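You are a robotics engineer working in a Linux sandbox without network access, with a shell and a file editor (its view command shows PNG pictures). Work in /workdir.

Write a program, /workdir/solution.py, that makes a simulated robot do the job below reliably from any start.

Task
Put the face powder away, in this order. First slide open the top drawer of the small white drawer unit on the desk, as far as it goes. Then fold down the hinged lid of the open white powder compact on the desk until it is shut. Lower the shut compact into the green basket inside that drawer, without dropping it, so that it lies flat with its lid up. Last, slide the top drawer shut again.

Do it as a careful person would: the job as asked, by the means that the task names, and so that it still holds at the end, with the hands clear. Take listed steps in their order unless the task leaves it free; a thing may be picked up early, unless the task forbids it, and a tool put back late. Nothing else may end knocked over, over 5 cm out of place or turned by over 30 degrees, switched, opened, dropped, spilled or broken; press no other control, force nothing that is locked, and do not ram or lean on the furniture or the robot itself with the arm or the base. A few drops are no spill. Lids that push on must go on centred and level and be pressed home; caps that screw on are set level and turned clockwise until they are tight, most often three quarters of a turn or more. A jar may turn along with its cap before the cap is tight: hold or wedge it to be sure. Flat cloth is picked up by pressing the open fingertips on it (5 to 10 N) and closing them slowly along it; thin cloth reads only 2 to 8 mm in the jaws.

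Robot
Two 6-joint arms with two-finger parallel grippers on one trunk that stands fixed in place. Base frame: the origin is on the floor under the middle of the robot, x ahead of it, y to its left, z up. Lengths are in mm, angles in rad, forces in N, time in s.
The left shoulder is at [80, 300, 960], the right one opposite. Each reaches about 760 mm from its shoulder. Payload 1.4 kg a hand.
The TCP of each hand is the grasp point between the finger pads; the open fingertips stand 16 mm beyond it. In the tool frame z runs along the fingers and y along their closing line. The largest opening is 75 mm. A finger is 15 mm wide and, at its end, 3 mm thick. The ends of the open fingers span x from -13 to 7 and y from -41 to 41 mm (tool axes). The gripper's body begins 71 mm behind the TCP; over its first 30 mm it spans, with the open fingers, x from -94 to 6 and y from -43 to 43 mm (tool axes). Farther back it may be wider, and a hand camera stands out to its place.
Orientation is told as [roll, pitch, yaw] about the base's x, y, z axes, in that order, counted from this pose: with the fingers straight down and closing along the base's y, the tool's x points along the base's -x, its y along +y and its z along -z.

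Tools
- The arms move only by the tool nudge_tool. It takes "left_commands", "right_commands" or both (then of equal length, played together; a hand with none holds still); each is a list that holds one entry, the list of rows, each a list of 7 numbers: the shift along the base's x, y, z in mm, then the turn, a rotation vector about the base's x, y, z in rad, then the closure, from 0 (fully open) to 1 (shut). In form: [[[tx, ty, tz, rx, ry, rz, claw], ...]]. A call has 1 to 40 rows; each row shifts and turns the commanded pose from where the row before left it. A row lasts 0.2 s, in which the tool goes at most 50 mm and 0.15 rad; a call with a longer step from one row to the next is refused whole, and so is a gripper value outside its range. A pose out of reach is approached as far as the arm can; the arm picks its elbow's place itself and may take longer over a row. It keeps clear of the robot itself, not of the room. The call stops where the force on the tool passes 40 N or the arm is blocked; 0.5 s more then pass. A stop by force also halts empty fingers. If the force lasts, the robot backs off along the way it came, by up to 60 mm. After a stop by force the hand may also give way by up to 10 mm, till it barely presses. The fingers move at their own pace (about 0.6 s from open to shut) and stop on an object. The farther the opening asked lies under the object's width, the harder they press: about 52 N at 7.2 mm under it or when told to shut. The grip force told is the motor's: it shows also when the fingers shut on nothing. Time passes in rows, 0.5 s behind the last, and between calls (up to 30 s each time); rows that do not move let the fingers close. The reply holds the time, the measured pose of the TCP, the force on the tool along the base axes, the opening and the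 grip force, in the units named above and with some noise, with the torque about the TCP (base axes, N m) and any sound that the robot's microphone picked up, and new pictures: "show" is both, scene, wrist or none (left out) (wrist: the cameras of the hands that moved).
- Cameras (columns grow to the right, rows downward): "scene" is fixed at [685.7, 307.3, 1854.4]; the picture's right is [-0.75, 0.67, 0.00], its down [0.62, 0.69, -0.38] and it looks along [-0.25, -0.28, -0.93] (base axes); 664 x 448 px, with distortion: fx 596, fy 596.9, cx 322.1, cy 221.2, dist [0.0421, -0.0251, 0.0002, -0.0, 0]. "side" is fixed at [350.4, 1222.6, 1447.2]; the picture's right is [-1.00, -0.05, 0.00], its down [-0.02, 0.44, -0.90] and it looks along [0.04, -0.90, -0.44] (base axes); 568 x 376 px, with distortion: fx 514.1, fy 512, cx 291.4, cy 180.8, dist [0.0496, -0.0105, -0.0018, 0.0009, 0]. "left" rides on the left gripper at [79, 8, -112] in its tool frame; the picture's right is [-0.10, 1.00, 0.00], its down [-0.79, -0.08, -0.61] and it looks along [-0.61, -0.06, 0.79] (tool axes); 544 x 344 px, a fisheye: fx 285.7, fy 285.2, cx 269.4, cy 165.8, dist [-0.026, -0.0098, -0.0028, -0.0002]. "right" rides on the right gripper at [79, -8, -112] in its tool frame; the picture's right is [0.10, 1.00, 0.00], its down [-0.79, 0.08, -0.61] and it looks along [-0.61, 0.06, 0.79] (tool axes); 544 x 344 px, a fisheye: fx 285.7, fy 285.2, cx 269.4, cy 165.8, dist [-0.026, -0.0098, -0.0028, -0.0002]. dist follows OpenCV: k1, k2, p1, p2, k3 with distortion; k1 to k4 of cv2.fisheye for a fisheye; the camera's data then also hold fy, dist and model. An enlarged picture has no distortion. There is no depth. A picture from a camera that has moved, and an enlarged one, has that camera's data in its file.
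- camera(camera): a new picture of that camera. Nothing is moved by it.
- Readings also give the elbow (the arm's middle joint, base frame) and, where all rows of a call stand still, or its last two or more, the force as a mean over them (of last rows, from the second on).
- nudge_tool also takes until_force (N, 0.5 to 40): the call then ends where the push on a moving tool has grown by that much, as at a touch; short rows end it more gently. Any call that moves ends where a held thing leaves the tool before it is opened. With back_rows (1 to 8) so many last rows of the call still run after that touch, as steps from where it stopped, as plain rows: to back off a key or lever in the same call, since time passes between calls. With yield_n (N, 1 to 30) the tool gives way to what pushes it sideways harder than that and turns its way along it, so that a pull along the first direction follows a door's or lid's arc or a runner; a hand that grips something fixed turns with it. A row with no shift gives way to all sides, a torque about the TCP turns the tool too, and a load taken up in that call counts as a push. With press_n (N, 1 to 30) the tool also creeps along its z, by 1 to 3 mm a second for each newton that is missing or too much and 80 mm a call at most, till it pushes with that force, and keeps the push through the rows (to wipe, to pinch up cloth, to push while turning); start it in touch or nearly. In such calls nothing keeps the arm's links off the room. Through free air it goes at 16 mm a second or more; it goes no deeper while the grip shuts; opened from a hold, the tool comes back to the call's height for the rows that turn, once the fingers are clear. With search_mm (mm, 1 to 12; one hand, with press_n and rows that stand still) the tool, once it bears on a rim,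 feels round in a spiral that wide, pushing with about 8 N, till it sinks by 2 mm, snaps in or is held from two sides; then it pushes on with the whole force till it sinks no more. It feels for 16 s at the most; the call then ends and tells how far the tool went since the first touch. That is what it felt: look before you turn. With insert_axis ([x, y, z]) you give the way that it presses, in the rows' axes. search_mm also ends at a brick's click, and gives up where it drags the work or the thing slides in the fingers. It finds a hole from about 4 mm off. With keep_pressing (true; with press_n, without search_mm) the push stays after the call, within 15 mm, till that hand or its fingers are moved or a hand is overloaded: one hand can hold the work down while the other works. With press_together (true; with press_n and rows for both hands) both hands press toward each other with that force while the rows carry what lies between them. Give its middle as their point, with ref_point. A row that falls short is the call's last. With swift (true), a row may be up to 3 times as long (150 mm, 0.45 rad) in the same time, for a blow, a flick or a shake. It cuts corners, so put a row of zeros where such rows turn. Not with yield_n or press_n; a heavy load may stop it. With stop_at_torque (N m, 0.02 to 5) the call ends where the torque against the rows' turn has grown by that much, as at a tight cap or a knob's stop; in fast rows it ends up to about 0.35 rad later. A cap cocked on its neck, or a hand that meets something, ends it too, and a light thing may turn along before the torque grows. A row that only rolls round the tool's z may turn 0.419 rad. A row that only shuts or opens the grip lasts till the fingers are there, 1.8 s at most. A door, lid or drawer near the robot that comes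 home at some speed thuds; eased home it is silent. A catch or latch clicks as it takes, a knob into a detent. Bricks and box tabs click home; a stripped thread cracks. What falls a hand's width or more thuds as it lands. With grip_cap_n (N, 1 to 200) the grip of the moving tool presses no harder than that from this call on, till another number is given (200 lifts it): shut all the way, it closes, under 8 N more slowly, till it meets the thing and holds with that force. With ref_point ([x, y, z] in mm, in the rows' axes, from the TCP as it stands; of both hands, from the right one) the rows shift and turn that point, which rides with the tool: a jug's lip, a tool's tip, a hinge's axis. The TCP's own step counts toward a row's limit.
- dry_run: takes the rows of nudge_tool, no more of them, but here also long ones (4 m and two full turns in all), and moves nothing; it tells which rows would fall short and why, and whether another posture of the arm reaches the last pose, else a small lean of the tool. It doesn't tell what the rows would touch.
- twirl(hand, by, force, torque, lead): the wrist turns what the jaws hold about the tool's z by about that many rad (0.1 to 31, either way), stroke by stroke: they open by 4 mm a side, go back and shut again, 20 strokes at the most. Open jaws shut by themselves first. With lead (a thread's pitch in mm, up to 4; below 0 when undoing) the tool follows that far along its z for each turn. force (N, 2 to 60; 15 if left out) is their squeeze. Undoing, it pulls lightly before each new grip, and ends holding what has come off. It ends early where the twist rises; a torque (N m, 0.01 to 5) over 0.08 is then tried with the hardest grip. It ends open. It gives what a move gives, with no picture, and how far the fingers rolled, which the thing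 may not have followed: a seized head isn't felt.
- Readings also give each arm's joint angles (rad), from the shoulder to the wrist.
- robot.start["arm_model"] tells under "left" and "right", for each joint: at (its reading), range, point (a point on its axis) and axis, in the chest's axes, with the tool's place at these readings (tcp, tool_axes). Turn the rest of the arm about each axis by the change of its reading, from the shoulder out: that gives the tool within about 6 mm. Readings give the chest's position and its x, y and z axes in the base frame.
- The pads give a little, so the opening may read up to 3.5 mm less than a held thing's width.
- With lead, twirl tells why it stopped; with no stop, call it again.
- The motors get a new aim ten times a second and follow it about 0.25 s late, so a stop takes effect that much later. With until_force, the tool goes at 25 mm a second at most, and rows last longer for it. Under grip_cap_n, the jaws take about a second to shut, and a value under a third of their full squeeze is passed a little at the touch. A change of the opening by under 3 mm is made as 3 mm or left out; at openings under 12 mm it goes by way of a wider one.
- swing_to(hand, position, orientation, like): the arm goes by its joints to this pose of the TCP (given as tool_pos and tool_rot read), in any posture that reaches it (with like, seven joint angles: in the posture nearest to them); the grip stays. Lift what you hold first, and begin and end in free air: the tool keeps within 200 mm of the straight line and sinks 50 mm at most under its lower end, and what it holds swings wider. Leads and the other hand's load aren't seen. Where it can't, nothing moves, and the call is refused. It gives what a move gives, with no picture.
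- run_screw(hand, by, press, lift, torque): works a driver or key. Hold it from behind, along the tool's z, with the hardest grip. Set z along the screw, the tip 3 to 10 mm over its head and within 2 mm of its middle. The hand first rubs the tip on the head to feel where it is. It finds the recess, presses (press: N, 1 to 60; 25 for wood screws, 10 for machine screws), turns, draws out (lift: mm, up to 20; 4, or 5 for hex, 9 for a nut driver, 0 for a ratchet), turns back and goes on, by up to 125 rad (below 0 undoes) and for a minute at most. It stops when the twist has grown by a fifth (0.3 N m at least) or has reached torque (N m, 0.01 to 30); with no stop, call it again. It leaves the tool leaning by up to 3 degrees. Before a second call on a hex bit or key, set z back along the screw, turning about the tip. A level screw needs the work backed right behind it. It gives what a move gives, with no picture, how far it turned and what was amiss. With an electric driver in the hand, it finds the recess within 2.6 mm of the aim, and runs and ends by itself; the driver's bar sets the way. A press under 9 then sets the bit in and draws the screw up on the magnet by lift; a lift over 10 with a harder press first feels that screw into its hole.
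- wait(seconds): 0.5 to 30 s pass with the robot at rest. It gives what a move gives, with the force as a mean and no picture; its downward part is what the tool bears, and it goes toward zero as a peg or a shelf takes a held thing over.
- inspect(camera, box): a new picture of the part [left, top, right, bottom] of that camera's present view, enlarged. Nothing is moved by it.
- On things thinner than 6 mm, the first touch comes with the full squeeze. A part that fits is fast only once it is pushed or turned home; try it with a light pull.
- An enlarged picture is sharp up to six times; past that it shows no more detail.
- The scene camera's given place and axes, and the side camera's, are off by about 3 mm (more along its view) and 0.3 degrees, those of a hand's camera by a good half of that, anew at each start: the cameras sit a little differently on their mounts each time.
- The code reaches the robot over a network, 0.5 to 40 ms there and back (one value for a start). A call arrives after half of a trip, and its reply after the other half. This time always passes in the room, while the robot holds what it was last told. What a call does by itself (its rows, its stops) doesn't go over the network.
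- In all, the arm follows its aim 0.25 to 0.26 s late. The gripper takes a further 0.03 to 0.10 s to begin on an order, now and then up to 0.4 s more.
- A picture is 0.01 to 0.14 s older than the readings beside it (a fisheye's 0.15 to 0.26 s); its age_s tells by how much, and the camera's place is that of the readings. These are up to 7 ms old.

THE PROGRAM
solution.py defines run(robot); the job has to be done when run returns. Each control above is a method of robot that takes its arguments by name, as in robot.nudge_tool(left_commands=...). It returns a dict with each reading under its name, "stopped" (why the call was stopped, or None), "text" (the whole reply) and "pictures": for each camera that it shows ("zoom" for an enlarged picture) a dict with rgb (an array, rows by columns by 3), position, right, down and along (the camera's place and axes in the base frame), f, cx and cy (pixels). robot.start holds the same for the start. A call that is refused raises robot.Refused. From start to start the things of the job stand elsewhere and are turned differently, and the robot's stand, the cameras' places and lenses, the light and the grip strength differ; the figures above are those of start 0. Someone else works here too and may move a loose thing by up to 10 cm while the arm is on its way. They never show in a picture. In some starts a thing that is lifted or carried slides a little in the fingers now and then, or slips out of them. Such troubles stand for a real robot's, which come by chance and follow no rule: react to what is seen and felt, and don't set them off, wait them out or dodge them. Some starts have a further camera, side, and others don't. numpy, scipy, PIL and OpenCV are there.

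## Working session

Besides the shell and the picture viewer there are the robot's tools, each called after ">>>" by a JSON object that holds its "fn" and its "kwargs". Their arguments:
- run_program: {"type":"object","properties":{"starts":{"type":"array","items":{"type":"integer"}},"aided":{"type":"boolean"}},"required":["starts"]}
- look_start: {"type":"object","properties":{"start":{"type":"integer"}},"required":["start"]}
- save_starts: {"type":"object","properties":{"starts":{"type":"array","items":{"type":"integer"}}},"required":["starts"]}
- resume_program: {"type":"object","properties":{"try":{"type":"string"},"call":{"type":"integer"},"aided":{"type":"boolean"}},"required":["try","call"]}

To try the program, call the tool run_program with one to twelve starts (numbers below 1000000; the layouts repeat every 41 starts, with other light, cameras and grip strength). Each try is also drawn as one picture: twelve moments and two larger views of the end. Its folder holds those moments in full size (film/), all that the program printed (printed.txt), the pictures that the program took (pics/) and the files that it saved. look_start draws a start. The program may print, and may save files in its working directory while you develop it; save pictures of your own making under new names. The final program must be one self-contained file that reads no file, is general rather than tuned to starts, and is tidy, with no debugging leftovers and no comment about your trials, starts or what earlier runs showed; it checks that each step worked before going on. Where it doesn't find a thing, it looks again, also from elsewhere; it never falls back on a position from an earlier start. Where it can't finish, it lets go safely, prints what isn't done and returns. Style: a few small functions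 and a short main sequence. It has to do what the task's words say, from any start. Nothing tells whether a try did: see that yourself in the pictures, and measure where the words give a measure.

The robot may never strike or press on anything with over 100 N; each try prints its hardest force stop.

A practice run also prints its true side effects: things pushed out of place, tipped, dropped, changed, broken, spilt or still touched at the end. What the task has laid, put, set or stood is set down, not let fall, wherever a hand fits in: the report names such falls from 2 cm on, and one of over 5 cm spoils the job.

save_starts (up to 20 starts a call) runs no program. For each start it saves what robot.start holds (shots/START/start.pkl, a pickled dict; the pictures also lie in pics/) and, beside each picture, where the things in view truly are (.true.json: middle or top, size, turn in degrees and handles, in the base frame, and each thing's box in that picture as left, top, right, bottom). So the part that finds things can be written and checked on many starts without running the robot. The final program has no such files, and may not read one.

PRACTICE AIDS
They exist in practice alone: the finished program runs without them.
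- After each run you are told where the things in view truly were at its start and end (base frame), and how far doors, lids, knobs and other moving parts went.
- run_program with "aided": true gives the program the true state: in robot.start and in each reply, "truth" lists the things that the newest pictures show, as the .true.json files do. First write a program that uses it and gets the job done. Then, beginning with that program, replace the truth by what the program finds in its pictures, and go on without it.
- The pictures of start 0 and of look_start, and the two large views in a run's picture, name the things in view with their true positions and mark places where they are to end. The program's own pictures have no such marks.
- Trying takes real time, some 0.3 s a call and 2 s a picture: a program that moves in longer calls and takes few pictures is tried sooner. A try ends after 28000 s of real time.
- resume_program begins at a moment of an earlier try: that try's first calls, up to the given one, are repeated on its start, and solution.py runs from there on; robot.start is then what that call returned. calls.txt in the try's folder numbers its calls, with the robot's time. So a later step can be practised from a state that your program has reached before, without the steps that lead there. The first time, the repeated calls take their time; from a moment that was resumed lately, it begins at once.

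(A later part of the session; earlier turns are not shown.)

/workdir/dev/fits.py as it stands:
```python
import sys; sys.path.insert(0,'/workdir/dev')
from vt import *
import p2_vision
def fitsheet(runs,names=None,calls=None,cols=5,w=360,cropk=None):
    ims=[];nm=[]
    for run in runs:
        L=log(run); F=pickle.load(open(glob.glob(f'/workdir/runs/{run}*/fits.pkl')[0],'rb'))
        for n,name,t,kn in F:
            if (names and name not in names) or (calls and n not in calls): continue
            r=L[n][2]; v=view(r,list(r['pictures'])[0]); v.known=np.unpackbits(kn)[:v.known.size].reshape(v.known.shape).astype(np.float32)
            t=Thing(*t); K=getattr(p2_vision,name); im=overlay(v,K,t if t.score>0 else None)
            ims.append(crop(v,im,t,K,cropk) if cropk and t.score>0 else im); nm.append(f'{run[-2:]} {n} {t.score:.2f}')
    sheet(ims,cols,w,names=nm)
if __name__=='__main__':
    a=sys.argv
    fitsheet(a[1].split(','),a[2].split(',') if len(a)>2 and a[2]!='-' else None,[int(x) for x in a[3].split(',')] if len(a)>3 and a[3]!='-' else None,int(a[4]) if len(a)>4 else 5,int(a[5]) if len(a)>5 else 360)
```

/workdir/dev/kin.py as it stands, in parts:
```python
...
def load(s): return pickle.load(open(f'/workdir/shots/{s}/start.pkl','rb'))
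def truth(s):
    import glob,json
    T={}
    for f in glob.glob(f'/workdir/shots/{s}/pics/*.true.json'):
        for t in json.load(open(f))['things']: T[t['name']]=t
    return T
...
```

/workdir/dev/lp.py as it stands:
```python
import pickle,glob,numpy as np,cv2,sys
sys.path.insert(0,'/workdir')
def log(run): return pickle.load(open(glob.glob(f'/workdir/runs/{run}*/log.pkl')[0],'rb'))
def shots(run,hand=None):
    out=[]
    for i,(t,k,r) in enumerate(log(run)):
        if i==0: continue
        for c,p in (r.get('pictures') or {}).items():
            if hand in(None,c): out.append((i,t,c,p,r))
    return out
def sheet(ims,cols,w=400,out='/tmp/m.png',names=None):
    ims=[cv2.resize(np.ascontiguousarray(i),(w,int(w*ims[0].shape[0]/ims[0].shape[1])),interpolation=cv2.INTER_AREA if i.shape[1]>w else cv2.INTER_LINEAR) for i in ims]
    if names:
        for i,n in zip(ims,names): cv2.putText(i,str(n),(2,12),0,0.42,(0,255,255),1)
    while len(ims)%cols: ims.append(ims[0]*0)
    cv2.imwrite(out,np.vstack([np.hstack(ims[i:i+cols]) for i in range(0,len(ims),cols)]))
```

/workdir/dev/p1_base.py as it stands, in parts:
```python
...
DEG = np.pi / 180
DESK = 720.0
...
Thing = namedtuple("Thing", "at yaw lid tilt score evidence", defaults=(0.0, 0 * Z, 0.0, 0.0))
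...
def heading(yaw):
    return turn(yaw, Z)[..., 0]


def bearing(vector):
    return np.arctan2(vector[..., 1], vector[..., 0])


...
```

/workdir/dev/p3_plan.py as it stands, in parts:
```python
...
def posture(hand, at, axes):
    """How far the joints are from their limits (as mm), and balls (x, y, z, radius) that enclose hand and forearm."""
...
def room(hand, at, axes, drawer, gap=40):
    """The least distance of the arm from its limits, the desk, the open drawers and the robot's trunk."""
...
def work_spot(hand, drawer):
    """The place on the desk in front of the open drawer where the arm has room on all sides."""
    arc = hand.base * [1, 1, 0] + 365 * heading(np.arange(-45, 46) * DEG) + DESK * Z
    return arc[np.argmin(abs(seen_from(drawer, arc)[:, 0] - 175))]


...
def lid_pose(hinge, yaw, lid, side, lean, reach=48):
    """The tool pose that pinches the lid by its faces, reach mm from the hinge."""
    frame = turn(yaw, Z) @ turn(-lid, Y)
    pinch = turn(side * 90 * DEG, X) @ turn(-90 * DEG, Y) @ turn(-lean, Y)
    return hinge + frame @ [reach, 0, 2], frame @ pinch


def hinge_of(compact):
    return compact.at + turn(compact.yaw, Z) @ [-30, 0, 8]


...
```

```bash
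cd /workdir; c(){ sed -E 's/ !stops so far: [0-9]+, the hardest at [0-9]+ N//; s/ D320//' | cut -c1-175; }; for s in 5; do echo == $s; sed -n '/lay_down/,$p' runs/013_start$s/trace.txt | c | grep -vE 'look_at/travel' | head -75; done
```

```text
== 5
140 lay_down/travel t211 d[0,0,248] p[368,355,1036] F[-2,-4,-4] g59  
141 lay_down/travel t214 d[186,-278,-3] p[556,78,1036] F[-11,4,-6] g59  
142 lay_down t215 d[-2,-1,-3] p[555,77,1036] F[-2,2,-2] g59  
143 lay_down t216 d[0,0,0] p[555,77,1036] F[-3,2,-2] g59   C[556,79,1012] y133 t8 L0 B[573,67] y133
      = fit BASKET [575,62,931] y130 L0 tilt[-1.9 -4.7] s0.91 e701
144 lay_down t217 d[-4,-11,-8] p[550,66,1026] F[-9,3,-6] g59  
145 lay_down t218 d[1,0,-33] p[552,66,997] F[5,-1,2] g59  
146 lay_down t219 d[-1,0,-4] p[551,67,988] F[2,0,2] g59  
147 lay_down t220 d[0,-1,5] p[550,66,990] F[-6,2,-4] g59  
148 lay_down t220 d[0,0,0] p[550,66,990] F[-6,3,-4] g59   C[550,71,968] y139 t2 L0 B[573,67] y133
      = fit BASKET [576,58,929] y130 L0 tilt[-0.8 -3.9] s0.95 e1821
149 lay_down t221 d[1,0,-23] p[552,65,974] F[-7,4,-3] g59  
150 lay_down t222 d[-1,1,-6] p[551,65,968] F[-12,6,-5] g59  
151 lay_down t223 d[0,0,-20] p[552,66,952] F[-9,6,-3] g59  
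152 lay_down t224 d[-1,0,-4] p[552,66,952] F[-7,3,0] g59  
153 lay_down t225 d[0,0,-8] p[556,64,951] F[7,-1,6] g59  
154 lay_down t226 d[0,0,0] p[555,64,947] F[-6,3,1] g68  
155 lay_down t226 d[0,0,12] p[551,65,949] F[-14,6,-4] g68  
156 lay_down t227 d[0,1,19] p[550,66,956] F[9,-4,2] g68  
157 lay_down t228 d[2,0,37] p[551,65,995] F[-2,-1,-1] g68  
158 lay_down t230 d[0,1,33] p[553,66,1030] F[11,-5,5] g68  
161 lies_in_basket/look_at t234 d[0,0,0] p[559,49,1105] F[-4,4,-3] g75   C[552,71,926] y139 t0 L-0 B[570,70] y135
      = search COMPACT [571,78,916] y-45 L26 tilt[-0.8 -2.2] s0.89 e353
      = fit BASKET [573,70,939] y131 L0 tilt[-3.1 -0.2] s0.71 e520
163 lies_in_basket/look_at t238 d[0,0,0] p[553,62,1126] F[2,-1,0] g75   C[552,71,926] y139 t0 L-0 B[570,70] y135
      = search COMPACT [584,86,923] y-44 L27 tilt[-3.   0.6] s0.91 e388
      = fit BASKET [571,67,941] y131 L0 tilt[-1.3 -2.4] s0.73 e629
166 find_compact/look_at t244 d[0,0,0] p[424,356,919] F[1,-1,2] g75   C[552,71,926] y139 t0 L-0 B[570,70] y135
      = search COMPACT [543,166,767] y125 L34 tilt[0.5 2.1] s0.64 e109
168 find_compact/look_at t248 d[0,0,0] p[393,318,917] F[3,1,0] g75   C[552,71,926] y139 t0 L-0 B[570,70] y135
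      = search COMPACT [190,223,738] y-57 L5 tilt[-0.   3.2] s0.53 e50
170 find_compact/look_at t252 d[0,0,0] p[518,456,924] F[-4,-2,0] g75   C[552,71,926] y139 t0 L-0
      = search COMPACT [612,410,722] y-136 L97 tilt[-1.9 -3.3] s0.59 e102
172 find_compact/look_at t256 d[0,0,0] p[394,488,917] F[2,0,-1] g75   C[552,71,926] y139 t0 L-0
      = search COMPACT [511,530,737] y135 L-19 tilt[17.1 -5. ] s0.63 e60
174 find_compact/look_at t260 d[0,0,0] p[440,333,905] F[-5,1,0] g75   C[552,71,926] y139 t0 L-0 B[570,70] y135
      = search COMPACT [575,357,754] y-136 L12 tilt[ 2.5 -3.3] s0.71 e149
176 find_compact/look_at t264 d[0,0,0] p[313,238,901] F[3,0,0] g75   C[552,71,926] y139 t0 L-0 B[570,70] y135
      = search COMPACT [468,341,711] y41 L64 tilt[-0.5  7.3] s0.62 e60
```

```bash
cd /workdir; cat > dev/c.sh <<'E'
sed -E 's/ !stops so far: [0-9]+, the hardest at [0-9]+ N//; s/ D320//; s/fold_lid\//fl\//; s/find_compact\/look_at/fc/; s/ d\[0,0,0\]//; s/ +$//; s/^ +/ /' | cut -c1-${1:-150}
E
python3 dev/fits.py 013_start5,013_start11 - - >/dev/null; python3 - <<'E'
import sys; sys.path.insert(0,'/workdir/dev')
from fits import *
fitsheet(['013_start5'],['COMPACT'],[161,163],2,544); a=cv2.imread('/tmp/m.png')
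import pickle
F=pickle.load(open('/workdir/runs/013_start11/fits.pkl','rb')); L=log('013_start11')
c=[n for n,name,t,k in F if L[n][0].startswith('lies') and name=='COMPACT']
fitsheet(['013_start11'],['COMPACT'],c,2,544); b=cv2.imread('/tmp/m.png')
cv2.imwrite('/tmp/m.png',np.vstack([a,b]))
E
sed -n '/find_basket/,/lay_down/p' runs/013_start5/trace.txt | grep -E '=|C\[|!' | sh dev/c.sh
```

```text
 31 find_basket/look_at t59 p[533,62,1129] F[-3,2,-2] g75   C[293,274,724] y27 t0 L100 B[573,67] y133
 = search BASKET [566,62,936] y130 L0 tilt[-0.4 -4.5] s0.96 e1880
 33 fc t63 p[448,320,931] F[3,0,0] g75   C[293,274,724] y27 t0 L100 B[573,67] y133
 = search COMPACT [292,291,722] y23 L100 tilt[ 0.3 -3.2] s0.97 e368
 35 fc t68 p[346,277,901] F[3,1,1] g75   C[293,274,724] y27 t0 L100
 = search COMPACT [314,287,719] y23 L109 tilt[-1.8  3.2] s0.91 e556
 40 fl/close_in t76 p[259,261,826] F[-1,0,1] g45   C[293,274,724] y27 t0 L100
 = fit COMPACT [368,300,700] y33 L154 tilt[-6.5 13.8] s0.12 e0
 43 fc t80 p[246,301,955] F[0,-1,-2] g75   C[293,274,724] y27 t0 L100 B[573,67] y133
 = search COMPACT [311,271,723] y22 L105 tilt[-2.3  1.9] s0.96 e667
 45 fc t84 p[293,294,886] F[-1,0,1] g75   C[293,274,724] y27 t0 L100
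 = search COMPACT [305,276,718] y23 L104 tilt[-3.1  0.9] s0.93 e681
 48 fl/close_in t88 p[256,256,825] F[2,-2,0] g45   C[293,274,724] y27 t0 L100
 = fit COMPACT [306,267,723] y22 L107 tilt[-3.5  3.9] s0.95 e645
 50 fl/close_in t90 p[263,251,778] F[-1,0,1] g45   C[314,250,724] y11 t0 L100
 = fit COMPACT [315,277,741] y21 L124 tilt[-12.1  12.6] s0.14 e0
 53 fc t94 p[242,294,955] F[0,-1,-3] g75   C[314,250,724] y11 t0 L100 B[573,67] y133
 = search COMPACT [330,246,725] y6 L104 tilt[-2.4  2. ] s0.97 e619
 55 fc t98 p[310,273,885] F[-3,2,0] g75   C[314,250,724] y11 t0 L100
 = search COMPACT [331,247,719] y6 L106 tilt[-2.4  3.5] s0.95 e689
 59 fl/close_in t102 p[278,241,828] F[-2,0,-1] g45   C[314,250,724] y11 t0 L100
 = fit COMPACT [331,242,725] y6 L110 tilt[-3.3  6.2] s0.94 e645
 61 fl/close_in t105 p[283,238,779] F[-3,0,2] g45   C[314,250,724] y11 t0 L100
 = fit COMPACT [334,245,731] y-2 L116 tilt[-8.1 16.2] s0.53 e60
 64 fc t108 p[273,282,956] F[-2,-1,-2] g75   C[314,250,724] y11 t0 L100 B[573,67] y133
 = search COMPACT [335,244,724] y6 L106 tilt[-2.1  3. ] s0.95 e667
 66 fc t113 p[329,275,885] F[-1,-1,1] g75   C[314,250,724] y11 t0 L100
 = search COMPACT [328,249,718] y7 L104 tilt[-2.4  1.9] s0.95 e734
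 69 fl/close_in t117 p[274,244,826] F[1,-2,-1] g45   C[314,250,724] y11 t0 L100
 = fit COMPACT [328,240,726] y5 L108 tilt[-2.1  4.9] s0.95 e651
 71 fl/close_in t119 p[279,237,780] F[-2,1,2] g45   C[314,250,724] y11 t0 L100
 = fit COMPACT [334,243,731] y3 L123 tilt[-5.8 15.7] s0.76 e269
 74 fl/holds t124 p[281,236,779] F[0,-1,1] g4   C[315,249,726] y9 t4 L89
 = fit COMPACT [318,238,722] y4 L95 tilt[-1.6  0.1] s0.98 e537
 90 fc t146 p[471,377,932] F[-4,0,-2] g75   C[426,368,724] y-164 t0 L43
 = search COMPACT [432,376,724] y-168 L41 tilt[ 0.9 -1.2] s0.96 e609
 95 press_lid/close_in t156 p[424,374,827] F[1,-1,-2] g75   C[426,368,724] y-164 t0 L43
 = fit COMPACT [432,375,721] y-168 L41 tilt[-0.5 -1. ] s0.96 e685
108 press_lid t168 d[0,0,-10] p[411,371,737] F[0,-1,8] g0 !stopped in row 2 (left hand): the force on the tool passed its limit at 41 N (the readings 
109 press_lid t169 d[0,0,60] p[415,371,784] F[3,1,-3] g0
110 press_lid t170 p[416,372,785] F[3,0,-2] g75
111 press_lid t171 p[416,372,785] F[2,1,-1] g75   C[374,353,724] y-162 t0 L40
 = fit COMPACT [415,372,740] y-156 L-15 tilt[1.8 0.4] s0.24 e2
112 look_at/travel t173 d[-25,-13,123] p[392,361,906] F[0,1,-2] g75
113 fc t173 p[393,361,906] F[-1,1,-2] g75   C[374,353,724] y-162 t0 L40 B[573,67] y133
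 = search COMPACT [386,362,717] y-166 L36 tilt[-2.   0.8] s0.98 e604
114 press_lid/travel t178 d[-12,0,-85] p[382,360,826] F[5,2,-1] g75
115 press_lid/close_in t179 d[-2,1,-4] p[380,359,824] F[-3,-2,0] g75
116 press_lid/close_in t180 d[1,2,-3] p[380,362,821] F[-7,-1,0] g75
117 press_lid/close_in t180 p[380,362,821] F[-3,-2,0] g75   C[374,353,724] y-162 t0 L40
 = fit COMPACT [380,361,719] y-166 L37 tilt[-0.7 -0.5] s0.97 e682
118 press_lid t182 d[-6,-2,-30] p[378,361,794] F[2,0,2] g40
119 press_lid t183 d[-3,-2,-3] p[373,358,789] F[-3,0,0] g4
120 press_lid t185 d[-10,-2,-41] p[366,357,753] F[-1,0,6] g0
121 press_lid t186 d[0,0,-10] p[366,357,751] F[-3,0,14] g0
122 press_lid t187 d[0,0,-10] p[366,357,748] F[-5,0,19] g0  !heard: click
123 press_lid t188 d[0,0,80] p[359,355,801] F[5,1,-3] g0
124 press_lid t189 p[359,355,802] F[-1,0,-2] g75
125 press_lid t190 p[359,356,802] F[0,0,-2] g75   C[374,353,724] y-162 t0 L-0
 = fit COMPACT [379,353,715] y-165 L-1 tilt[ 2.8 -2.4] s0.97 e521
126 look_at/travel t191 d[-13,-9,99] p[346,346,900] F[-1,2,-3] g75
127 fc t192 p[346,346,900] F[1,1,-2] g75   C[374,353,724] y-162 t0 L-0 B[573,67] y133
 = search COMPACT [381,342,712] y-165 L-2 tilt[ 3.6 -1.7] s0.97 e491
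128 pick_up/travel t197 d[28,-6,-106] p[381,342,802] F[1,-1,4] g75
129 pick_up/close_in t198 d[-7,-2,-8] p[372,340,792] F[1,1,2] g75
130 pick_up/close_in t198 p[372,340,792] F[0,1,1] g75   C[374,353,724] y-162 t0 L-0
 = fit COMPACT [379,355,722] y-165 L-0 tilt[ 2.3 -2.2] s0.96 e493
131 pick_up/close_in t200 d[0,13,-31] p[374,351,762] F[0,-1,3] g75
132 pick_up/close_in t200 p[373,352,762] F[0,0,2] g75   C[374,353,724] y-162 t0 L-0
 = fit COMPACT [377,358,722] y-165 L-0 tilt[ 2.1 -2.5] s0.97 e522
133 pick_up/close_in t202 d[-3,4,-23] p[371,355,744] F[0,0,2] g75 !stopped in row 2 (left hand): the force on the tool passed its limit at 40 N (the r
134 pick_up/close_in t202 p[371,355,744] F[0,0,1] g75   C[374,353,724] y-162 t0 L-0
 = fit COMPACT [377,358,723] y-166 L-0 tilt[ 1.5 -2.5] s0.97 e484
135 pick_up t204 d[0,0,-8] p[371,355,743] F[-5,0,13] g75
136 holds/grip t205 p[374,353,743] F[-4,-1,10] g59
137 holds/grip t206 p[374,353,743] F[-4,-1,8] g59
138 pick_up/holds t206 p[374,353,743] F[-5,0,10] g59   C[377,350,724] y-162 t0 L-0
 = fit COMPACT [378,355,723] y-165 L-0 tilt[ 2.3 -2.2] s0.97 e461
139 pick_up t208 d[0,0,55] p[366,353,786] F[0,0,-6] g59
140 lay_down/travel t211 d[0,0,248] p[368,355,1036] F[-2,-4,-4] g59Traceback (most recent call last):
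  File "/workdir/dev/fits.py", line 16, in <module>
    fitsheet(a[1].split(','),a[2].split(',') if len(a)>2 and a[2]!='-' else None,[int(x) for x in a[3].split(',')] if len(a)>3 and a[3]!='-' else None,int(a[4]) if len(a)>4 else 5,int(a[5]) if len(a)>5 else 360)
    ~~~~~~~~^^^^^^^^^^^^^^^^^^^^^^^^^^^^^^^^^^^^^^^^^^^^^^^^^^^^^^^^^^^^^^^^^^^^^^^^^^^^^^^^^^^^^^^^^^^^^^^^^^^^^^^^^^^^^^^^^^^^^^^^^^^^^^^^^^^^^^^^^^^^^^^^^^^^^^^^^^^^^^^^^^^^^^^^^^^^^^^^^^^^^^^^^^^^^^^^^^^^^^^
  File "/workdir/dev/fits.py", line 10, in fitsheet
    r=L[n][2]; v=view(r,list(r['pictures'])[0]); v.known=np.unpackbits(kn)[:v.known.size].reshape(v.known.shape).astype(np.float32)
                 ~~~~^^^^^^^^^^^^^^^^^^^^^^^^^^
  File "/workdir/dev/vt.py", line 8, in view
    def view(r,name): return View(Fake(r,name))
                             ~~~~^^^^^^^^^^^^^^
  File "/workdir/dev/p2_vision.py", line 99, in __init__
    for points in [part @ hand.axes.T + hand.at for part in parts + hand.load] + list(screens):
                                                                    ^^^^^^^^^
AttributeError: 'Fake' object has no attribute 'load'
Traceback (most recent call last):
  File "<stdin>", line 3, in <module>
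  File "/workdir/dev/fits.py", line 10, in fitsheet
    r=L[n][2]; v=view(r,list(r['pictures'])[0]); v.known=np.unpackbits(kn)[:v.known.size].reshape(v.known.shape).astype(np.float32)
                 ~~~~^^^^^^^^^^^^^^^^^^^^^^^^^^
  File "/workdir/dev/vt.py", line 8, in view
    def view(r,name): return View(Fake(r,name))
                             ~~~~^^^^^^^^^^^^^^
  File "/workdir/dev/p2_vision.py", line 99, in __init__
    for points in [part @ hand.axes.T + hand.at for part in parts + hand.load] + list(screens):
                                                                    ^^^^^^^^^
AttributeError: 'Fake' object has no attribute 'load'
```

View /tmp/m.png

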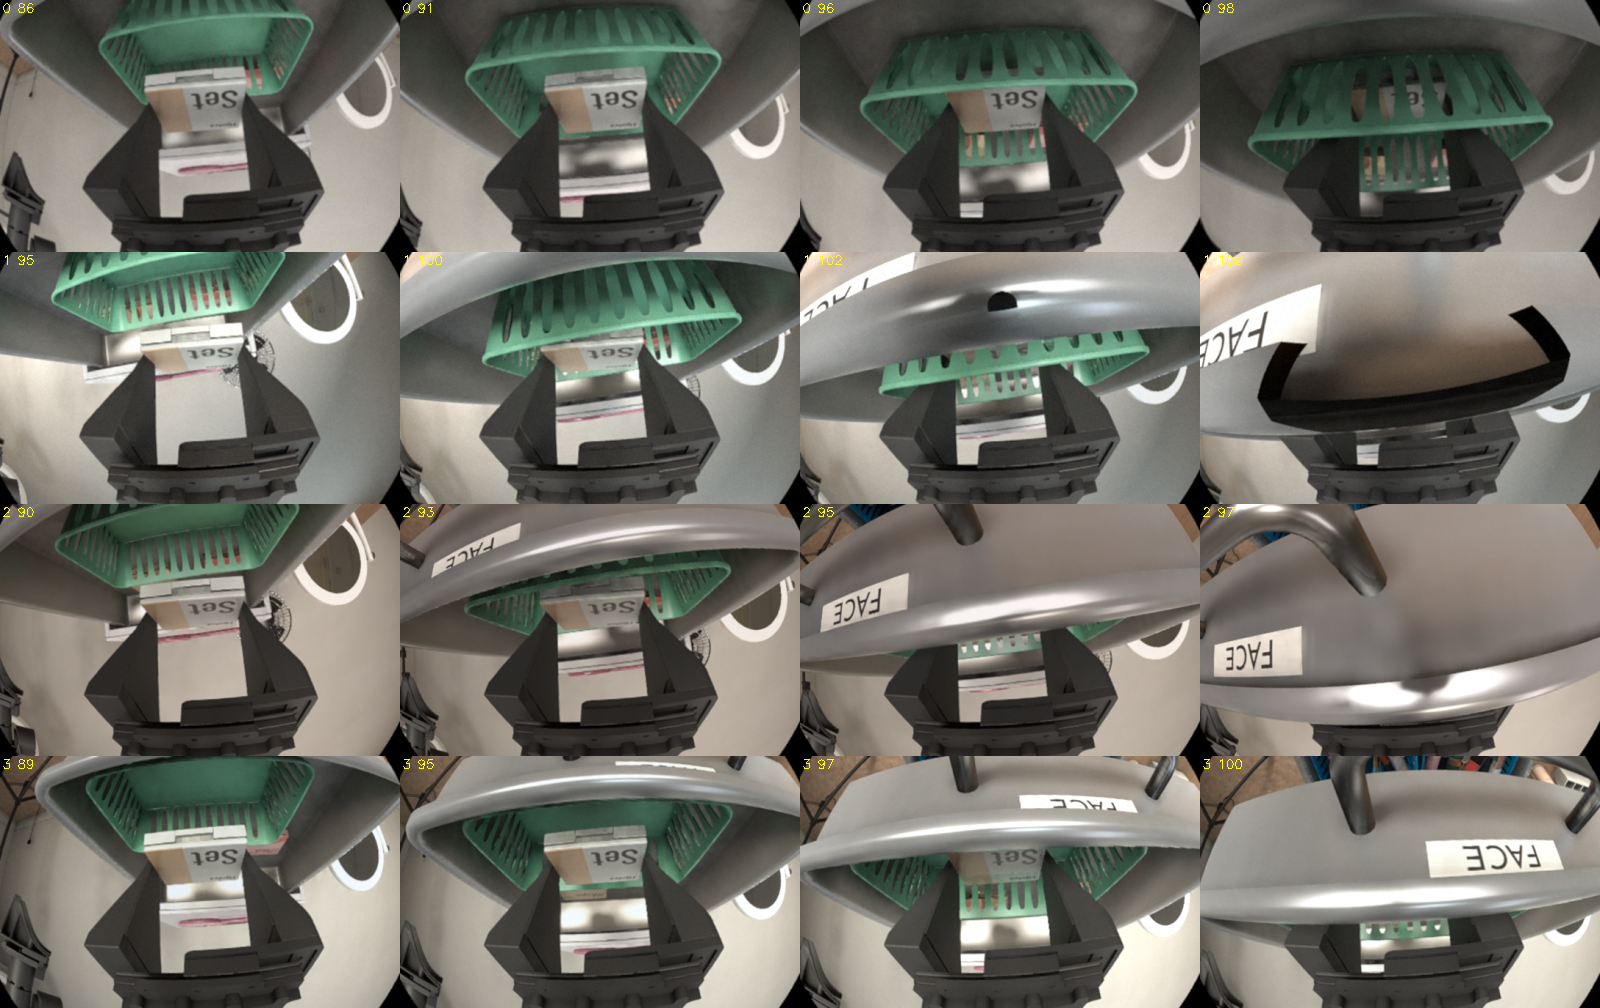

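```bash
cd /workdir; cat dev/vt.py | head -12; sed -i 's/^class Fake.*:/&\n    load=[]/' dev/vt.py; python3 - <<'E'
import sys; sys.path.insert(0,'/workdir/dev')
from fits import *
fitsheet(['013_start5'],['COMPACT'],[40,48,50,61,161,163],3,520); a=cv2.imread('/tmp/m.png')
F=pickle.load(open('/workdir/runs/013_start11/fits.pkl','rb')); L=log('013_start11')
c=[n for n,name,t,k in F if L[n][0].startswith('lies') and name=='COMPACT']
fitsheet(['013_start11'],['COMPACT'],c,3,520); b=cv2.imread('/tmp/m.png')
cv2.imwrite('/tmp/m.png',np.vstack([a,b]))
E
sed -n '36,52p' runs/013_start5/trace.txt | sh dev/c.sh;  grep -E '^ ?(9[5-9]|10[0-8]) ' runs/013_start5/trace.txt | sh dev/c.sh 90
```

```text
import sys,time; sys.path.insert(0,'/workdir/dev')
from lp import *
from p2_vision import *
np.set_printoptions(precision=1,suppress=True,linewidth=170)
class Fake(Hand):
    def __init__(s,r,name): s.name=name; s.heard=''; s.r=r; s.read(r)
    def nudge(s,*a,**k): return s.r
def view(r,name): return View(Fake(r,name))
def overlay(v,kind,t,pic=None,col=(0,255,255),first=1):
    im=np.ascontiguousarray(v.picture['rgb'][...,::-1]) if pic is None else pic
    if pic is None:
        im=cv2.resize(im,None,fx=2,fy=2,interpolation=cv2.INTER_CUBIC)
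 33 fc t63 p[448,320,931] F[3,0,0] g75   C[293,274,724] y27 t0 L100 B[573,67] y133
 = search COMPACT [292,291,722] y23 L100 tilt[ 0.3 -3.2] s0.97 e368
 34 look_at/travel t67 d[-101,-47,-29] p[346,277,901] F[5,2,1] g75
 35 fc t68 p[346,277,901] F[3,1,1] g75   C[293,274,724] y27 t0 L100
 = search COMPACT [314,287,719] y23 L109 tilt[-1.8  3.2] s0.91 e556
 36 fl/travel t73 d[-89,-15,-76] p[256,261,824] F[3,0,2] g75
 37 fl/close_in t74 d[2,2,0] p[254,264,823] F[-2,-1,-2] g45
 38 fl/close_in t75 d[3,-2,2] p[260,261,826] F[-4,0,0] g45
 39 fl/close_in t76 d[-3,1,-2] p[259,261,826] F[-1,0,0] g45
 40 fl/close_in t76 p[259,261,826] F[-1,0,1] g45   C[293,274,724] y27 t0 L100
 = fit COMPACT [368,300,700] y33 L154 tilt[-6.5 13.8] s0.12 e0
 41 fl/close_in t77 d[0,0,10] p[254,264,832] F[1,-2,-4] g45
 42 look_at/travel t79 d[-10,39,123] p[246,301,955] F[-2,1,-2] g75
 43 fc t80 p[246,301,955] F[0,-1,-2] g75   C[293,274,724] y27 t0 L100 B[573,67] y133
 = search COMPACT [311,271,723] y22 L105 tilt[-2.3  1.9] s0.96 e667
 44 look_at/travel t83 d[44,-6,-76] p[293,294,886] F[0,-2,1] g75
 45 fc t84 p[293,294,886] F[-1,0,1] g75   C[293,274,724] y27 t0 L100
 95 press_lid/close_in t156 p[424,374,827] F[1,-1,-2] g75   C[426,368,724] y-164 t0 L43
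 96 press_lid t156 d[3,-1,-31] p[434,375,807] F[1,1,2] g54
 97 press_lid t157 d[-7,-2,-11] p[425,374,793] F[0,0,0] g26
 98 press_lid t158 d[2,0,3] p[425,374,793] F[1,0,1] g0
 99 press_lid t159 d[2,0,3] p[426,374,793] F[1,0,0] g0
100 press_lid t161 d[-12,-3,-44] p[420,372,758] F[0,0,2] g0
101 press_lid t162 d[0,0,-10] p[420,372,747] F[0,0,2] g0
102 press_lid t163 d[0,0,-10] p[421,372,738] F[0,0,4] g0
103 press_lid t164 d[0,0,-10] p[420,372,738] F[-3,0,11] g0
104 press_lid t164 d[0,0,-10] p[420,372,736] F[-7,-1,18] g0
105 press_lid t165 d[0,0,-10] p[421,372,735] F[-7,-1,24] g0
106 press_lid t166 d[0,0,-10] p[421,373,734] F[-8,-1,30] g0
107 press_lid t167 d[0,0,-10] p[419,372,730] F[-7,-1,34] g0
108 press_lid t168 d[0,0,-10] p[411,371,737] F[0,-1,8] g0 !stopped in row 2 (left hand): t
```

View /tmp/m.png

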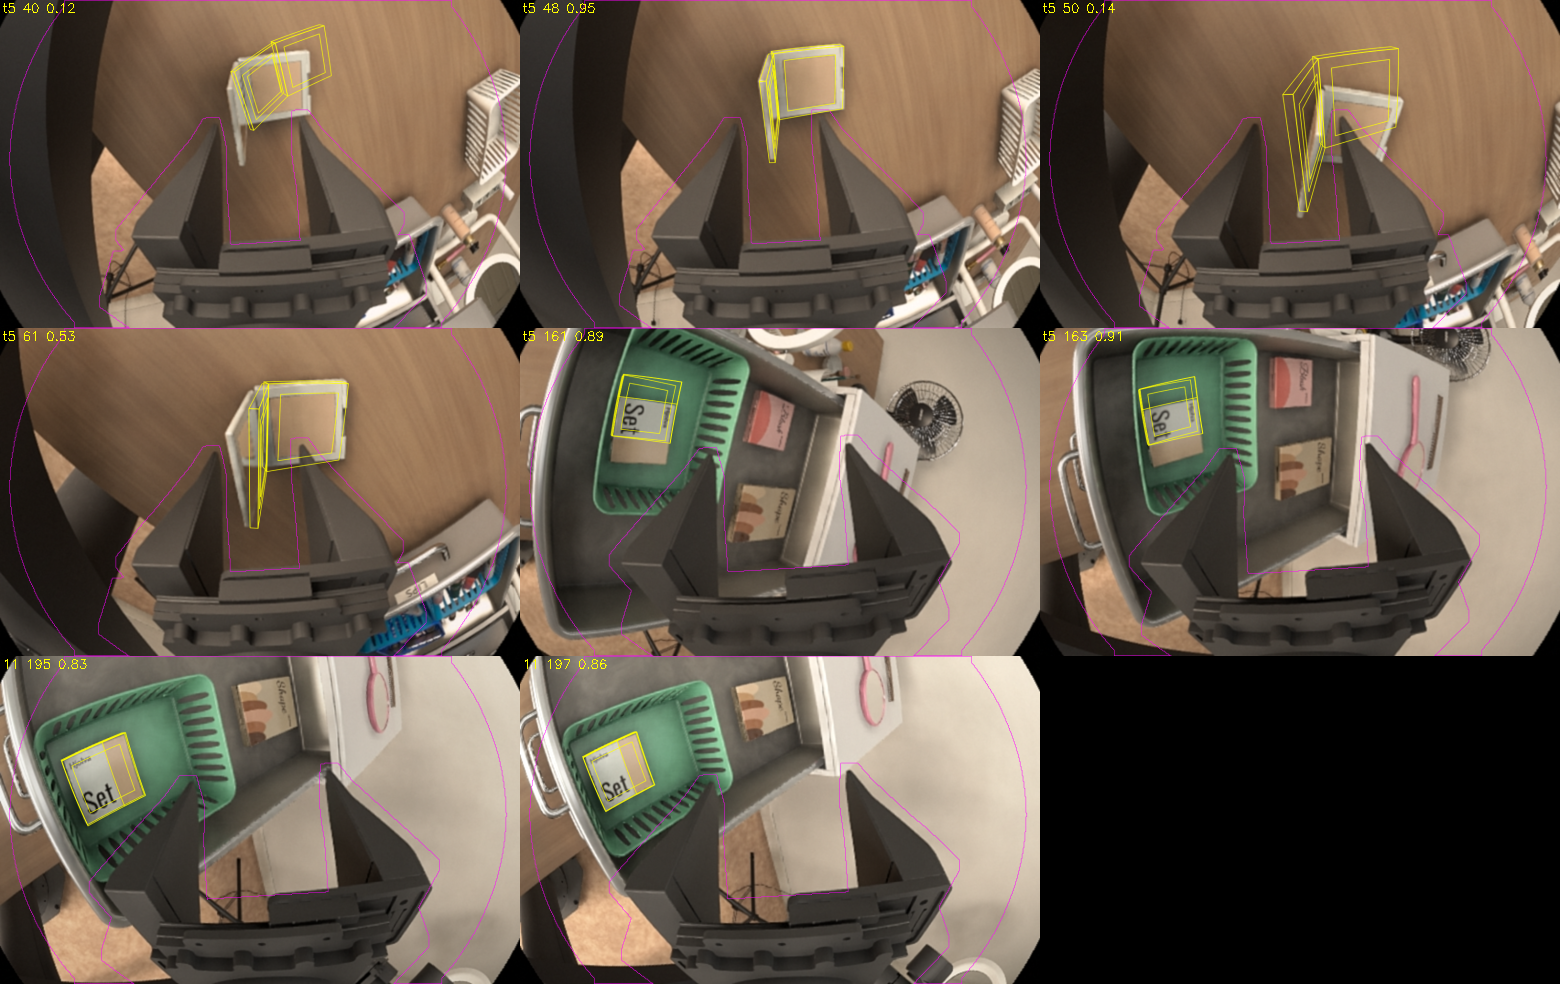

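```bash
cd /workdir; sed -n '/find_basket/,/lies_in_basket.*\n/p' runs/013_start11/trace.txt | grep -E '=|C\[|!' | sh dev/c.sh 135 | sed -E 's/ B\[.*//' | head -84
```

```text
 31 find_basket/look_at t59 p[560,21,1130] F[-5,3,-3] g75   C[453,132,724] y-130 t0 L100
 = search BASKET [516,-16,910] y45 L0 tilt[ 0.7 -3. ] s0.89 e856
 33 fc t63 p[448,248,925] F[2,0,0] g75   C[453,132,724] y-130 t0 L100
 = search COMPACT [542,507,722] y44 L11 tilt[ 2.9 -0.1] s0.92 e193
 35 fc t67 p[407,217,930] F[3,0,0] g75   C[453,132,724] y-130 t0 L100
 = search COMPACT [447,121,709] y-128 L104 tilt[2.6 0.6] s0.93 e485
 37 fc t72 p[378,146,856] F[0,0,3] g75   C[453,132,724] y-130 t0 L100
 = search COMPACT [461,138,706] y-129 L100 tilt[-1.1  4.7] s0.92 e746
 40 fl/close_in t77 p[462,202,799] F[-3,0,1] g45   C[453,132,724] y-130 t0 L100
 = fit COMPACT [459,123,709] y-128 L115 tilt[1.3 3.5] s0.74 e199
 44 fl/close_in t81 p[493,164,759] F[-2,1,1] g45   C[453,132,724] y-130 t0 L100
 = fit COMPACT [457,122,710] y-129 L118 tilt[2.3 2.6] s0.66 e138
 48 fc t87 p[430,217,944] F[-4,2,-1] g75   C[453,132,724] y-130 t0 L100
 = search COMPACT [445,131,711] y-128 L103 tilt[2.1 0.5] s0.96 e600
 51 fc t94 p[410,184,863] F[0,1,2] g75   C[453,132,724] y-130 t0 L100
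 = search COMPACT [450,133,706] y-128 L103 tilt[2.6 0.3] s0.96 e635
 56 fl/close_in t102 p[452,198,798] F[-3,1,0] g45   C[453,132,724] y-130 t0 L100
 = fit COMPACT [462,125,704] y-131 L100 tilt[-0.7  4.8] s0.91 e463
 58 fl/close_in t104 p[490,157,760] F[-4,0,1] g45   C[453,132,724] y-130 t0 L100
 = fit COMPACT [459,122,705] y-132 L100 tilt[-0.8  4.4] s0.81 e337
 61 fl/holds t109 p[491,155,761] F[-3,1,2] g3   C[451,132,727] y-132 t5 L100
 = fit COMPACT [460,128,706] y-132 L100 tilt[-4.4  7.2] s0.91 e415
 74 fc t123 p[454,352,908] F[5,0,0] g75   C[433,320,724] y-180 t0 L94
 = search COMPACT [425,317,714] y-178 L97 tilt[1.2 0.9] s0.98 e729
 77 fl/close_in t133 p[462,318,825] F[2,1,-2] g45   C[433,320,724] y-180 t0 L94
 = fit COMPACT [425,322,712] y-180 L98 tilt[-1.  -0.1] s0.95 e685
 82 fl/close_in t137 p[463,322,764] F[1,0,-1] g45   C[433,320,724] y-180 t0 L94
 = fit COMPACT [431,322,711] y-179 L97 tilt[-0.8  1.5] s0.92 e578
 85 fl/holds t142 p[465,322,765] F[2,1,0] g3   C[434,321,727] y178 t5 L80
 = fit COMPACT [435,322,712] y179 L84 tilt[0.3 4.7] s0.95 e495
101 fc t157 p[472,302,928] F[-4,0,-1] g75   C[414,306,724] y-180 t0 L50
 = search COMPACT [412,300,707] y-179 L52 tilt[-0.1  1.7] s0.96 e606
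105 press_lid/close_in t166 p[407,300,810] F[-3,1,0] g75   C[414,306,724] y-180 t0 L50
 = fit COMPACT [415,307,712] y-179 L49 tilt[0.  3.5] s0.98 e734
113 press_lid t176 d[0,0,-10] p[395,305,734] F[1,-1,1] g0 !stopped in row 2 (left hand): the force on the tool passed its limit at 42 N
114 press_lid t177 d[0,0,60] p[399,304,785] F[0,0,-3] g0
115 press_lid t178 p[399,305,785] F[1,0,-3] g75
116 press_lid t178 p[399,305,785] F[1,0,-2] g75   C[357,308,724] y177 t0 L48
 = fit COMPACT [423,306,713] y-173 L-38 tilt[1.5 3.7] s0.03 e0
117 look_at/travel t180 d[-30,-13,105] p[371,296,889] F[2,1,-1] g75
118 fc t181 p[371,296,889] F[0,1,-2] g75   C[357,308,724] y177 t0 L48
 = search COMPACT [356,308,717] y179 L48 tilt[0.5 3.3] s0.95 e554
119 look_at/travel t186 d[-46,3,-16] p[328,297,877] F[6,-1,1] g75
120 fc t186 p[328,297,877] F[4,0,0] g75   C[357,308,724] y177 t0 L48
 = search COMPACT [358,310,716] y179 L47 tilt[0.6 4.2] s0.95 e598
121 press_lid/travel t188 d[24,14,-56] p[354,309,827] F[0,-1,2] g75
122 press_lid/close_in t190 d[-2,1,-6] p[348,310,816] F[-6,-1,1] g75
123 press_lid/close_in t190 d[4,0,4] p[352,310,819] F[-5,0,1] g75
124 press_lid/close_in t191 p[352,310,819] F[-4,0,0] g75   C[357,308,724] y177 t0 L48
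 = fit COMPACT [362,309,713] y179 L46 tilt[-0.1  5.6] s0.95 e635
125 press_lid t192 d[6,-1,-27] p[360,311,797] F[-2,1,2] g54
126 press_lid t193 d[-2,-1,-5] p[360,310,791] F[-4,1,2] g26
127 press_lid t195 d[-16,0,-49] p[344,309,742] F[1,1,2] g0
128 press_lid t196 d[0,0,-10] p[344,309,734] F[0,-1,4] g0
129 press_lid t197 d[0,0,-10] p[344,310,734] F[-4,0,14] g0
130 press_lid t198 d[0,0,-10] p[345,310,734] F[-7,0,26] g0
131 press_lid t199 d[0,0,-10] p[343,309,731] F[-8,0,34] g0
132 press_lid t200 d[0,0,-10] p[340,310,734] F[0,-1,2] g0 !stopped in row 2 (left hand): the force on the tool passed its limit at 44 N
133 press_lid t201 d[0,0,60] p[341,309,787] F[0,0,-4] g0
134 press_lid t202 p[341,309,788] F[-1,0,-1] g75
135 press_lid t202 p[341,309,788] F[-1,1,-2] g75   C[298,309,724] y-180 t0 L44
 = fit COMPACT [343,312,730] y-172 L-13 tilt[0.3 0.6] s0.18 e1
136 look_at/travel t204 d[-26,-8,112] p[315,302,899] F[0,0,-1] g75
137 fc t205 p[315,302,899] F[-1,1,-2] g75   C[298,309,724] y-180 t0 L44
 = search COMPACT [300,309,716] y-178 L44 tilt[0.3 4.1] s0.94 e465
138 look_at/travel t210 d[-47,-3,-27] p[272,301,878] F[5,0,1] g75
139 fc t210 p[272,301,878] F[3,0,2] g75   C[298,309,724] y-180 t0 L44
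 = search COMPACT [299,311,716] y-178 L43 tilt[0.3 3.8] s0.95 e597
140 press_lid/travel t214 d[21,9,-57] p[291,308,821] F[-3,-1,1] g75
141 press_lid/close_in t214 d[2,3,-1] p[290,310,819] F[-3,-3,-1] g75
142 press_lid/close_in t215 p[290,310,819] F[-1,0,0] g75   C[298,309,724] y-180 t0 L44
 = fit COMPACT [299,308,713] y-179 L43 tilt[0.9 4.8] s0.96 e642
143 press_lid t217 d[5,-2,-29] p[298,309,793] F[3,1,2] g26
144 press_lid t218 d[-3,-1,-3] p[295,308,790] F[-2,1,2] g0
145 press_lid t220 d[-14,0,-48] p[284,308,749] F[-2,0,12] g0
146 press_lid t221 d[0,0,-10] p[284,307,746] F[-4,1,26] g0  !heard: click
147 press_lid t222 d[0,0,70] p[275,307,797] F[3,1,-4] g0
148 press_lid t224 p[276,307,797] F[-1,0,-1] g75
149 press_lid t224 p[276,307,797] F[-1,1,-2] g75   C[299,309,724] y-180 t0 L-0
 = fit COMPACT [294,302,709] y-177 L1 tilt[3.9 0.7] s0.98 e524
150 look_at/travel t226 d[-9,33,102] p[267,337,898] F[-1,0,-4] g75
151 fc t227 p[267,337,898] F[-1,0,-2] g75   C[299,309,724] y-180 t0 L-0
 = search COMPACT [290,291,709] y-177 L1 tilt[6.5 0.4] s0.98 e507
152 pick_up/travel t232 d[22,-40,-107] p[293,300,797] F[0,0,2] g75
```

```bash
cd /workdir; cat > /tmp/q.py <<'E'
import sys; sys.path.insert(0,'/workdir/dev')
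from p3_plan import *
from kin import load,truth,Arm
np.set_printoptions(precision=0,suppress=True,linewidth=170)
class H: base=np.array([60,300,960.])
out=heading(135*DEG); seen=set()
for s in range(30):
    T=truth(s); h=tuple(T['face drawer']['handles'][0])
    if h in seen: continue
    seen.add(h)
    D=Thing(np.array(h)+320*out,135*DEG); w=work_spot(H,D); print(s,h,'spot',w,'white',T.get('white basket',{}).get('centre'))
    for dr in (0,20):
      for df in (0,):
        b=bearing(w-H.base); f=b+np.pi+df*DEG; end=hinge_of(Thing(w+dr*heading(b),f)); lids=np.array([40,35,30,25,20])*DEG
        o=f'   dr{dr}'
        for side in(-1,1):
            at,ax=lid_pose(end,f,lids,side,0); sp,c,r=posture(H,at,ax)
            o+=f' side{side} room{room(H,at,ax,D,4)} spare{sp} desk{(c[...,2]-r).min(1)-DESK}'
        print(o)
E
python3 /tmp/q.py; grep -hE 'fold_lid t' -A1 runs/013_start*/trace.txt runs/012_start*/trace.txt | grep -c .; for f in runs/01[23]_start*/trace.txt; do grep -E 'press_lid/close_in.*C\[' $f | grep -oE ' L[0-9]+' | tr -d '\n'; echo -n ' |'; done
```

```text
0 (662.0, -96.0, 954.0) spot [419. 363. 720.] white [629.0, 361.0, 748.0]
   dr0 side-1 room[  38.   14.   -8.  -52. -104.] spare[  66.   58.   -3.  -62. -114.] desk[52. 41. 29. 18.  6.] side1 room[  47.   24.    3.  -52. -104.] spare[  66.   58.   -3.  -62. -114.] desk[52. 41. 29. 18.  6.]
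   dr20 side-1 room[ 52.  31.  11. -26. -77.] spare[ 85.  76.  20. -36. -87.] desk[52. 41. 29. 18.  6.] side1 room[ 52.  41.  22. -26. -77.] spare[ 85.  76.  20. -36. -87.] desk[52. 41. 29. 18.  6.]
1 (697.0, -132.0, 954.0) spot [425. 294. 720.] white None
   dr0 side-1 room[  45.   21.    0.  -52. -104.] spare[  66.   58.   -3.  -62. -114.] desk[52. 41. 29. 18.  6.] side1 room[  44.   20.   -1.  -52. -104.] spare[  66.   58.   -3.  -62. -114.] desk[52. 41. 29. 18.  6.]
   dr20 side-1 room[ 52.  39.  19. -26. -77.] spare[ 85.  76.  20. -36. -87.] desk[52. 41. 29. 18.  6.] side1 room[ 52.  38.  18. -26. -77.] spare[ 85.  76.  20. -36. -87.] desk[52. 41. 29. 18.  6.]
3 (662.0, -167.0, 954.0) spot [425. 294. 720.] white None
   dr0 side-1 room[  45.   21.    0.  -52. -104.] spare[  66.   58.   -3.  -62. -114.] desk[52. 41. 29. 18.  6.] side1 room[  44.   20.   -1.  -52. -104.] spare[  66.   58.   -3.  -62. -114.] desk[52. 41. 29. 18.  6.]
   dr20 side-1 room[ 52.  39.  19. -26. -77.] spare[ 85.  76.  20. -36. -87.] desk[52. 41. 29. 18.  6.] side1 room[ 52.  38.  18. -26. -77.] spare[ 85.  76.  20. -36. -87.] desk[52. 41. 29. 18.  6.]
6 (733.0, -96.0, 954.0) spot [425. 294. 720.] white None
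   dr0 side-1 room[  45.   21.    0.  -52. -104.] spare[  66.   58.   -3.  -62. -114.] desk[52. 41. 29. 18.  6.] side1 room[  44.   20.   -1.  -52. -104.] spare[  66.   58.   -3.  -62. -114.] desk[52. 41. 29. 18.  6.]
   dr20 side-1 room[ 52.  39.  19. -26. -77.] spare[ 85.  76.  20. -36. -87.] desk[52. 41. 29. 18.  6.] side1 room[ 52.  38.  18. -26. -77.] spare[ 85.  76.  20. -36. -87.] desk[52. 41. 29. 18.  6.]
10 (733.0, -167.0, 954.0) spot [416. 218. 720.] white None
   dr0 side-1 room[  47.   24.    3.  -52. -104.] spare[  66.   58.   -3.  -62. -114.] desk[52. 41. 29. 18.  6.] side1 room[  36.   12.  -11.  -52. -104.] spare[  66.   58.   -3.  -62. -114.] desk[52. 41. 29. 18.  6.]
   dr20 side-1 room[ 52.  41.  22. -26. -77.] spare[ 85.  76.  20. -36. -87.] desk[52. 41. 29. 18.  6.] side1 room[ 50.  27.   7. -26. -77.] spare[ 85.  76.  20. -36. -87.] desk[52. 41. 29. 18.  6.]
18 (697.0, -61.0, 954.0) spot [419. 363. 720.] white None
   dr0 side-1 room[  38.   14.   -8.  -52. -104.] spare[  66.   58.   -3.  -62. -114.] desk[52. 41. 29. 18.  6.] side1 room[  47.   24.    3.  -52. -104.] spare[  66.   58.   -3.  -62. -114.] desk[52. 41. 29. 18.  6.]
   dr20 side-1 room[ 52.  31.  11. -26. -77.] spare[ 85.  76.  20. -36. -87.] desk[52. 41. 29. 18.  6.] side1 room[ 52.  41.  22. -26. -77.] spare[ 85.  76.  20. -36. -87.] desk[52. 41. 29. 18.  6.]
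214
 L40 | L35 L35 | L28 | L40 | L53 | L50 L48 L44 | L49 | L43 L40 | L45 | L34 | L48 | L37 |
```

```bash
cd /workdir; sed -n '/pick_up\/holds/,$p' runs/013_start11/trace.txt | grep -E '=|C\[|!' | sh dev/c.sh 135 | head -16; echo; sed -n '/pick_up\/holds/,$p' runs/013_start8/trace.txt | sh dev/c.sh 135 | head -44
```

```text
166 pick_up/holds t245 p[293,312,735] F[0,-1,3] g59   C[297,308,724] y-179 t0 L-0 B[527,-16] y-134
 = fit COMPACT [295,305,712] y-174 L1 tilt[3.2 1.4] s0.98 e426
167 pick_up t246 d[0,0,55] p[291,312,785] F[3,0,-4] g59
168 lay_down/travel t249 d[134,-5,265] p[426,306,1052] F[-7,-1,-6] g59
169 lay_down/travel t253 d[73,-301,-44] p[499,5,1013] F[-6,4,-3] g59
170 lay_down t253 d[-1,-1,-5] p[498,5,1004] F[3,-2,2] g59
171 lay_down t254 p[498,5,1004] F[1,-1,1] g59   C[501,-5,998] y-127 t17 L0 B[527,-16] y-134
 = fit BASKET [503,16,912] y48 L0 tilt[1.4 2.8] s0.97 e217
172 look_at/travel t256 d[0,0,107] p[498,6,1109] F[-9,6,-8] g59
173 look_at/travel t260 d[46,6,2] p[547,9,1101] F[9,-8,5] g59
174 find_basket/look_at t260 p[546,9,1100] F[4,-4,2] g59   C[546,-5,1104] y157 t57 L0 B[527,-16] y-134
 = search BASKET [533,-16,912] y48 L0 tilt[4.1 0.8] s0.95 e1409
175 lay_down/travel t265 d[-88,43,0] p[459,51,1105] F[6,-4,4] g59
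176 lay_down/travel t266 d[48,-48,-95] p[504,8,1020] F[3,-1,2] g59
177 lay_down t267 d[4,-6,-10] p[507,3,1007] F[-1,2,0] g59
178 lay_down t268 p[507,3,1007] F[-3,2,-1] g59   C[510,-7,1002] y-141 t21 L0 B[527,-16] y-134

118 pick_up/holds t186 p[411,325,727] F[-4,-1,7] g59   C[417,325,724] y-177 t0 L-0 B[538,-47] y-69
 = fit COMPACT [417,326,710] y-175 L-1 tilt[-0.   2.5] s0.95 e384
119 pick_up t188 d[0,0,55] p[402,323,769] F[-1,0,-4] g59
120 lay_down/travel t191 d[23,2,281] p[428,327,1056] F[-8,0,-6] g59
121 lay_down/travel t195 d[115,-386,-38] p[545,-54,1017] F[8,-3,2] g59
122 lay_down t195 d[-2,-4,0] p[543,-58,1017] F[-13,7,-6] g59
123 lay_down t196 p[543,-58,1017] F[-7,5,-2] g59   C[541,-71,1013] y104 t17 L0 B[538,-47] y-69
 = fit BASKET [542,-36,917] y117 L0 tilt[-1.7  1.8] s0.93 e321
124 lay_down t202 d[12,28,-4] p[552,-33,1015] F[0,2,0] g59
125 lay_down t204 d[3,2,-36] p[554,-33,980] F[3,-3,1] g59
126 lay_down t204 p[553,-34,980] F[-1,1,0] g59   C[555,-41,975] y-180 t7 L0 B[538,-47] y-69
 = fit BASKET [545,-40,915] y111 L0 tilt[-0.   0.1] s0.86 e378
127 lay_down t206 d[2,3,-27] p[553,-36,975] F[-4,3,4] g59
128 lay_down t207 d[2,5,-21] p[553,-35,973] F[1,-3,13] g59
129 lay_down t208 d[2,4,-20] p[553,-35,971] F[-1,-1,16] g59
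130 lay_down t209 d[2,4,-18] p[553,-35,970] F[-5,2,19] g59
131 lay_down t210 d[2,4,9] p[554,-35,972] F[0,-2,20] g59
132 lay_down t211 d[1,4,41] p[555,-29,988] F[-3,0,12] g59
133 look_at/travel t212 d[-50,49,134] p[516,36,1064] F[0,-1,-3] g59
134 look_at/travel t215 d[-5,-53,58] p[512,-11,1126] F[7,-4,3] g59
135 find_basket/look_at t216 p[512,-11,1126] F[4,-4,3] g59   C[513,-24,1125] y-111 t66 L0 B[538,-47] y-69
 = search BASKET [539,-60,930] y112 L0 tilt[7.1 2.5] s0.93 e1400
136 lay_down/travel t220 d[-50,49,0] p[463,39,1128] F[-2,3,-4] g59
137 lay_down/travel t223 d[82,-98,-102] p[539,-58,1036] F[-5,2,-1] g59
138 lay_down t224 d[6,-1,-10] p[547,-59,1025] F[-15,5,-5] g59
139 lay_down t224 p[547,-60,1026] F[-6,3,-3] g59   C[543,-76,1022] y103 t18 L0 B[538,-47] y-69
 = fit BASKET [540,-42,915] y115 L0 tilt[-0.7  1.2] s0.94 e461
140 lay_down t230 d[1,20,-14] p[548,-38,1011] F[-6,6,-3] g59
141 lay_down t232 d[0,-2,-35] p[547,-42,979] F[-10,10,-4] g59
142 lay_down t233 d[1,3,-3] p[549,-42,978] F[9,-8,5] g59
143 lay_down t233 p[549,-42,978] F[3,-4,4] g59   C[551,-50,972] y179 t6 L0 B[538,-47] y-69
 = fit BASKET [548,-42,916] y109 L0 tilt[2.6 3.6] s0.87 e430
144 lay_down t235 d[-1,2,-26] p[549,-44,976] F[3,-3,9] g59
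145 lay_down t236 d[0,4,-24] p[548,-44,974] F[-1,-1,13] g59
146 lay_down t237 d[0,5,-23] p[548,-44,971] F[0,-2,19] g59
147 lay_down t238 d[0,5,-19] p[548,-44,969] F[-2,1,22] g59
148 lay_down t238 d[0,5,7] p[548,-43,972] F[1,-2,23] g59
149 lay_down t240 d[0,3,40] p[550,-36,988] F[-1,-2,14] g59
150 look_at/travel t241 d[-50,49,134] p[500,30,1052] F[-5,5,-6] g59
151 look_at/travel t244 d[11,-46,71] p[511,-16,1123] F[1,-1,1] g59
152 find_basket/look_at t245 p[511,-16,1123] F[4,-2,2] g59   C[512,-29,1121] y-112 t67 L0 B[538,-47] y-69
 = search BASKET [537,-60,929] y112 L0 tilt[6.9 1.8] s0.94 e1408
153 lay_down/travel t249 d[-50,49,0] p[463,36,1127] F[5,-3,4] g59
154 lay_down/travel t252 d[81,-95,-103] p[541,-59,1032] F[-9,3,-2] g59
```

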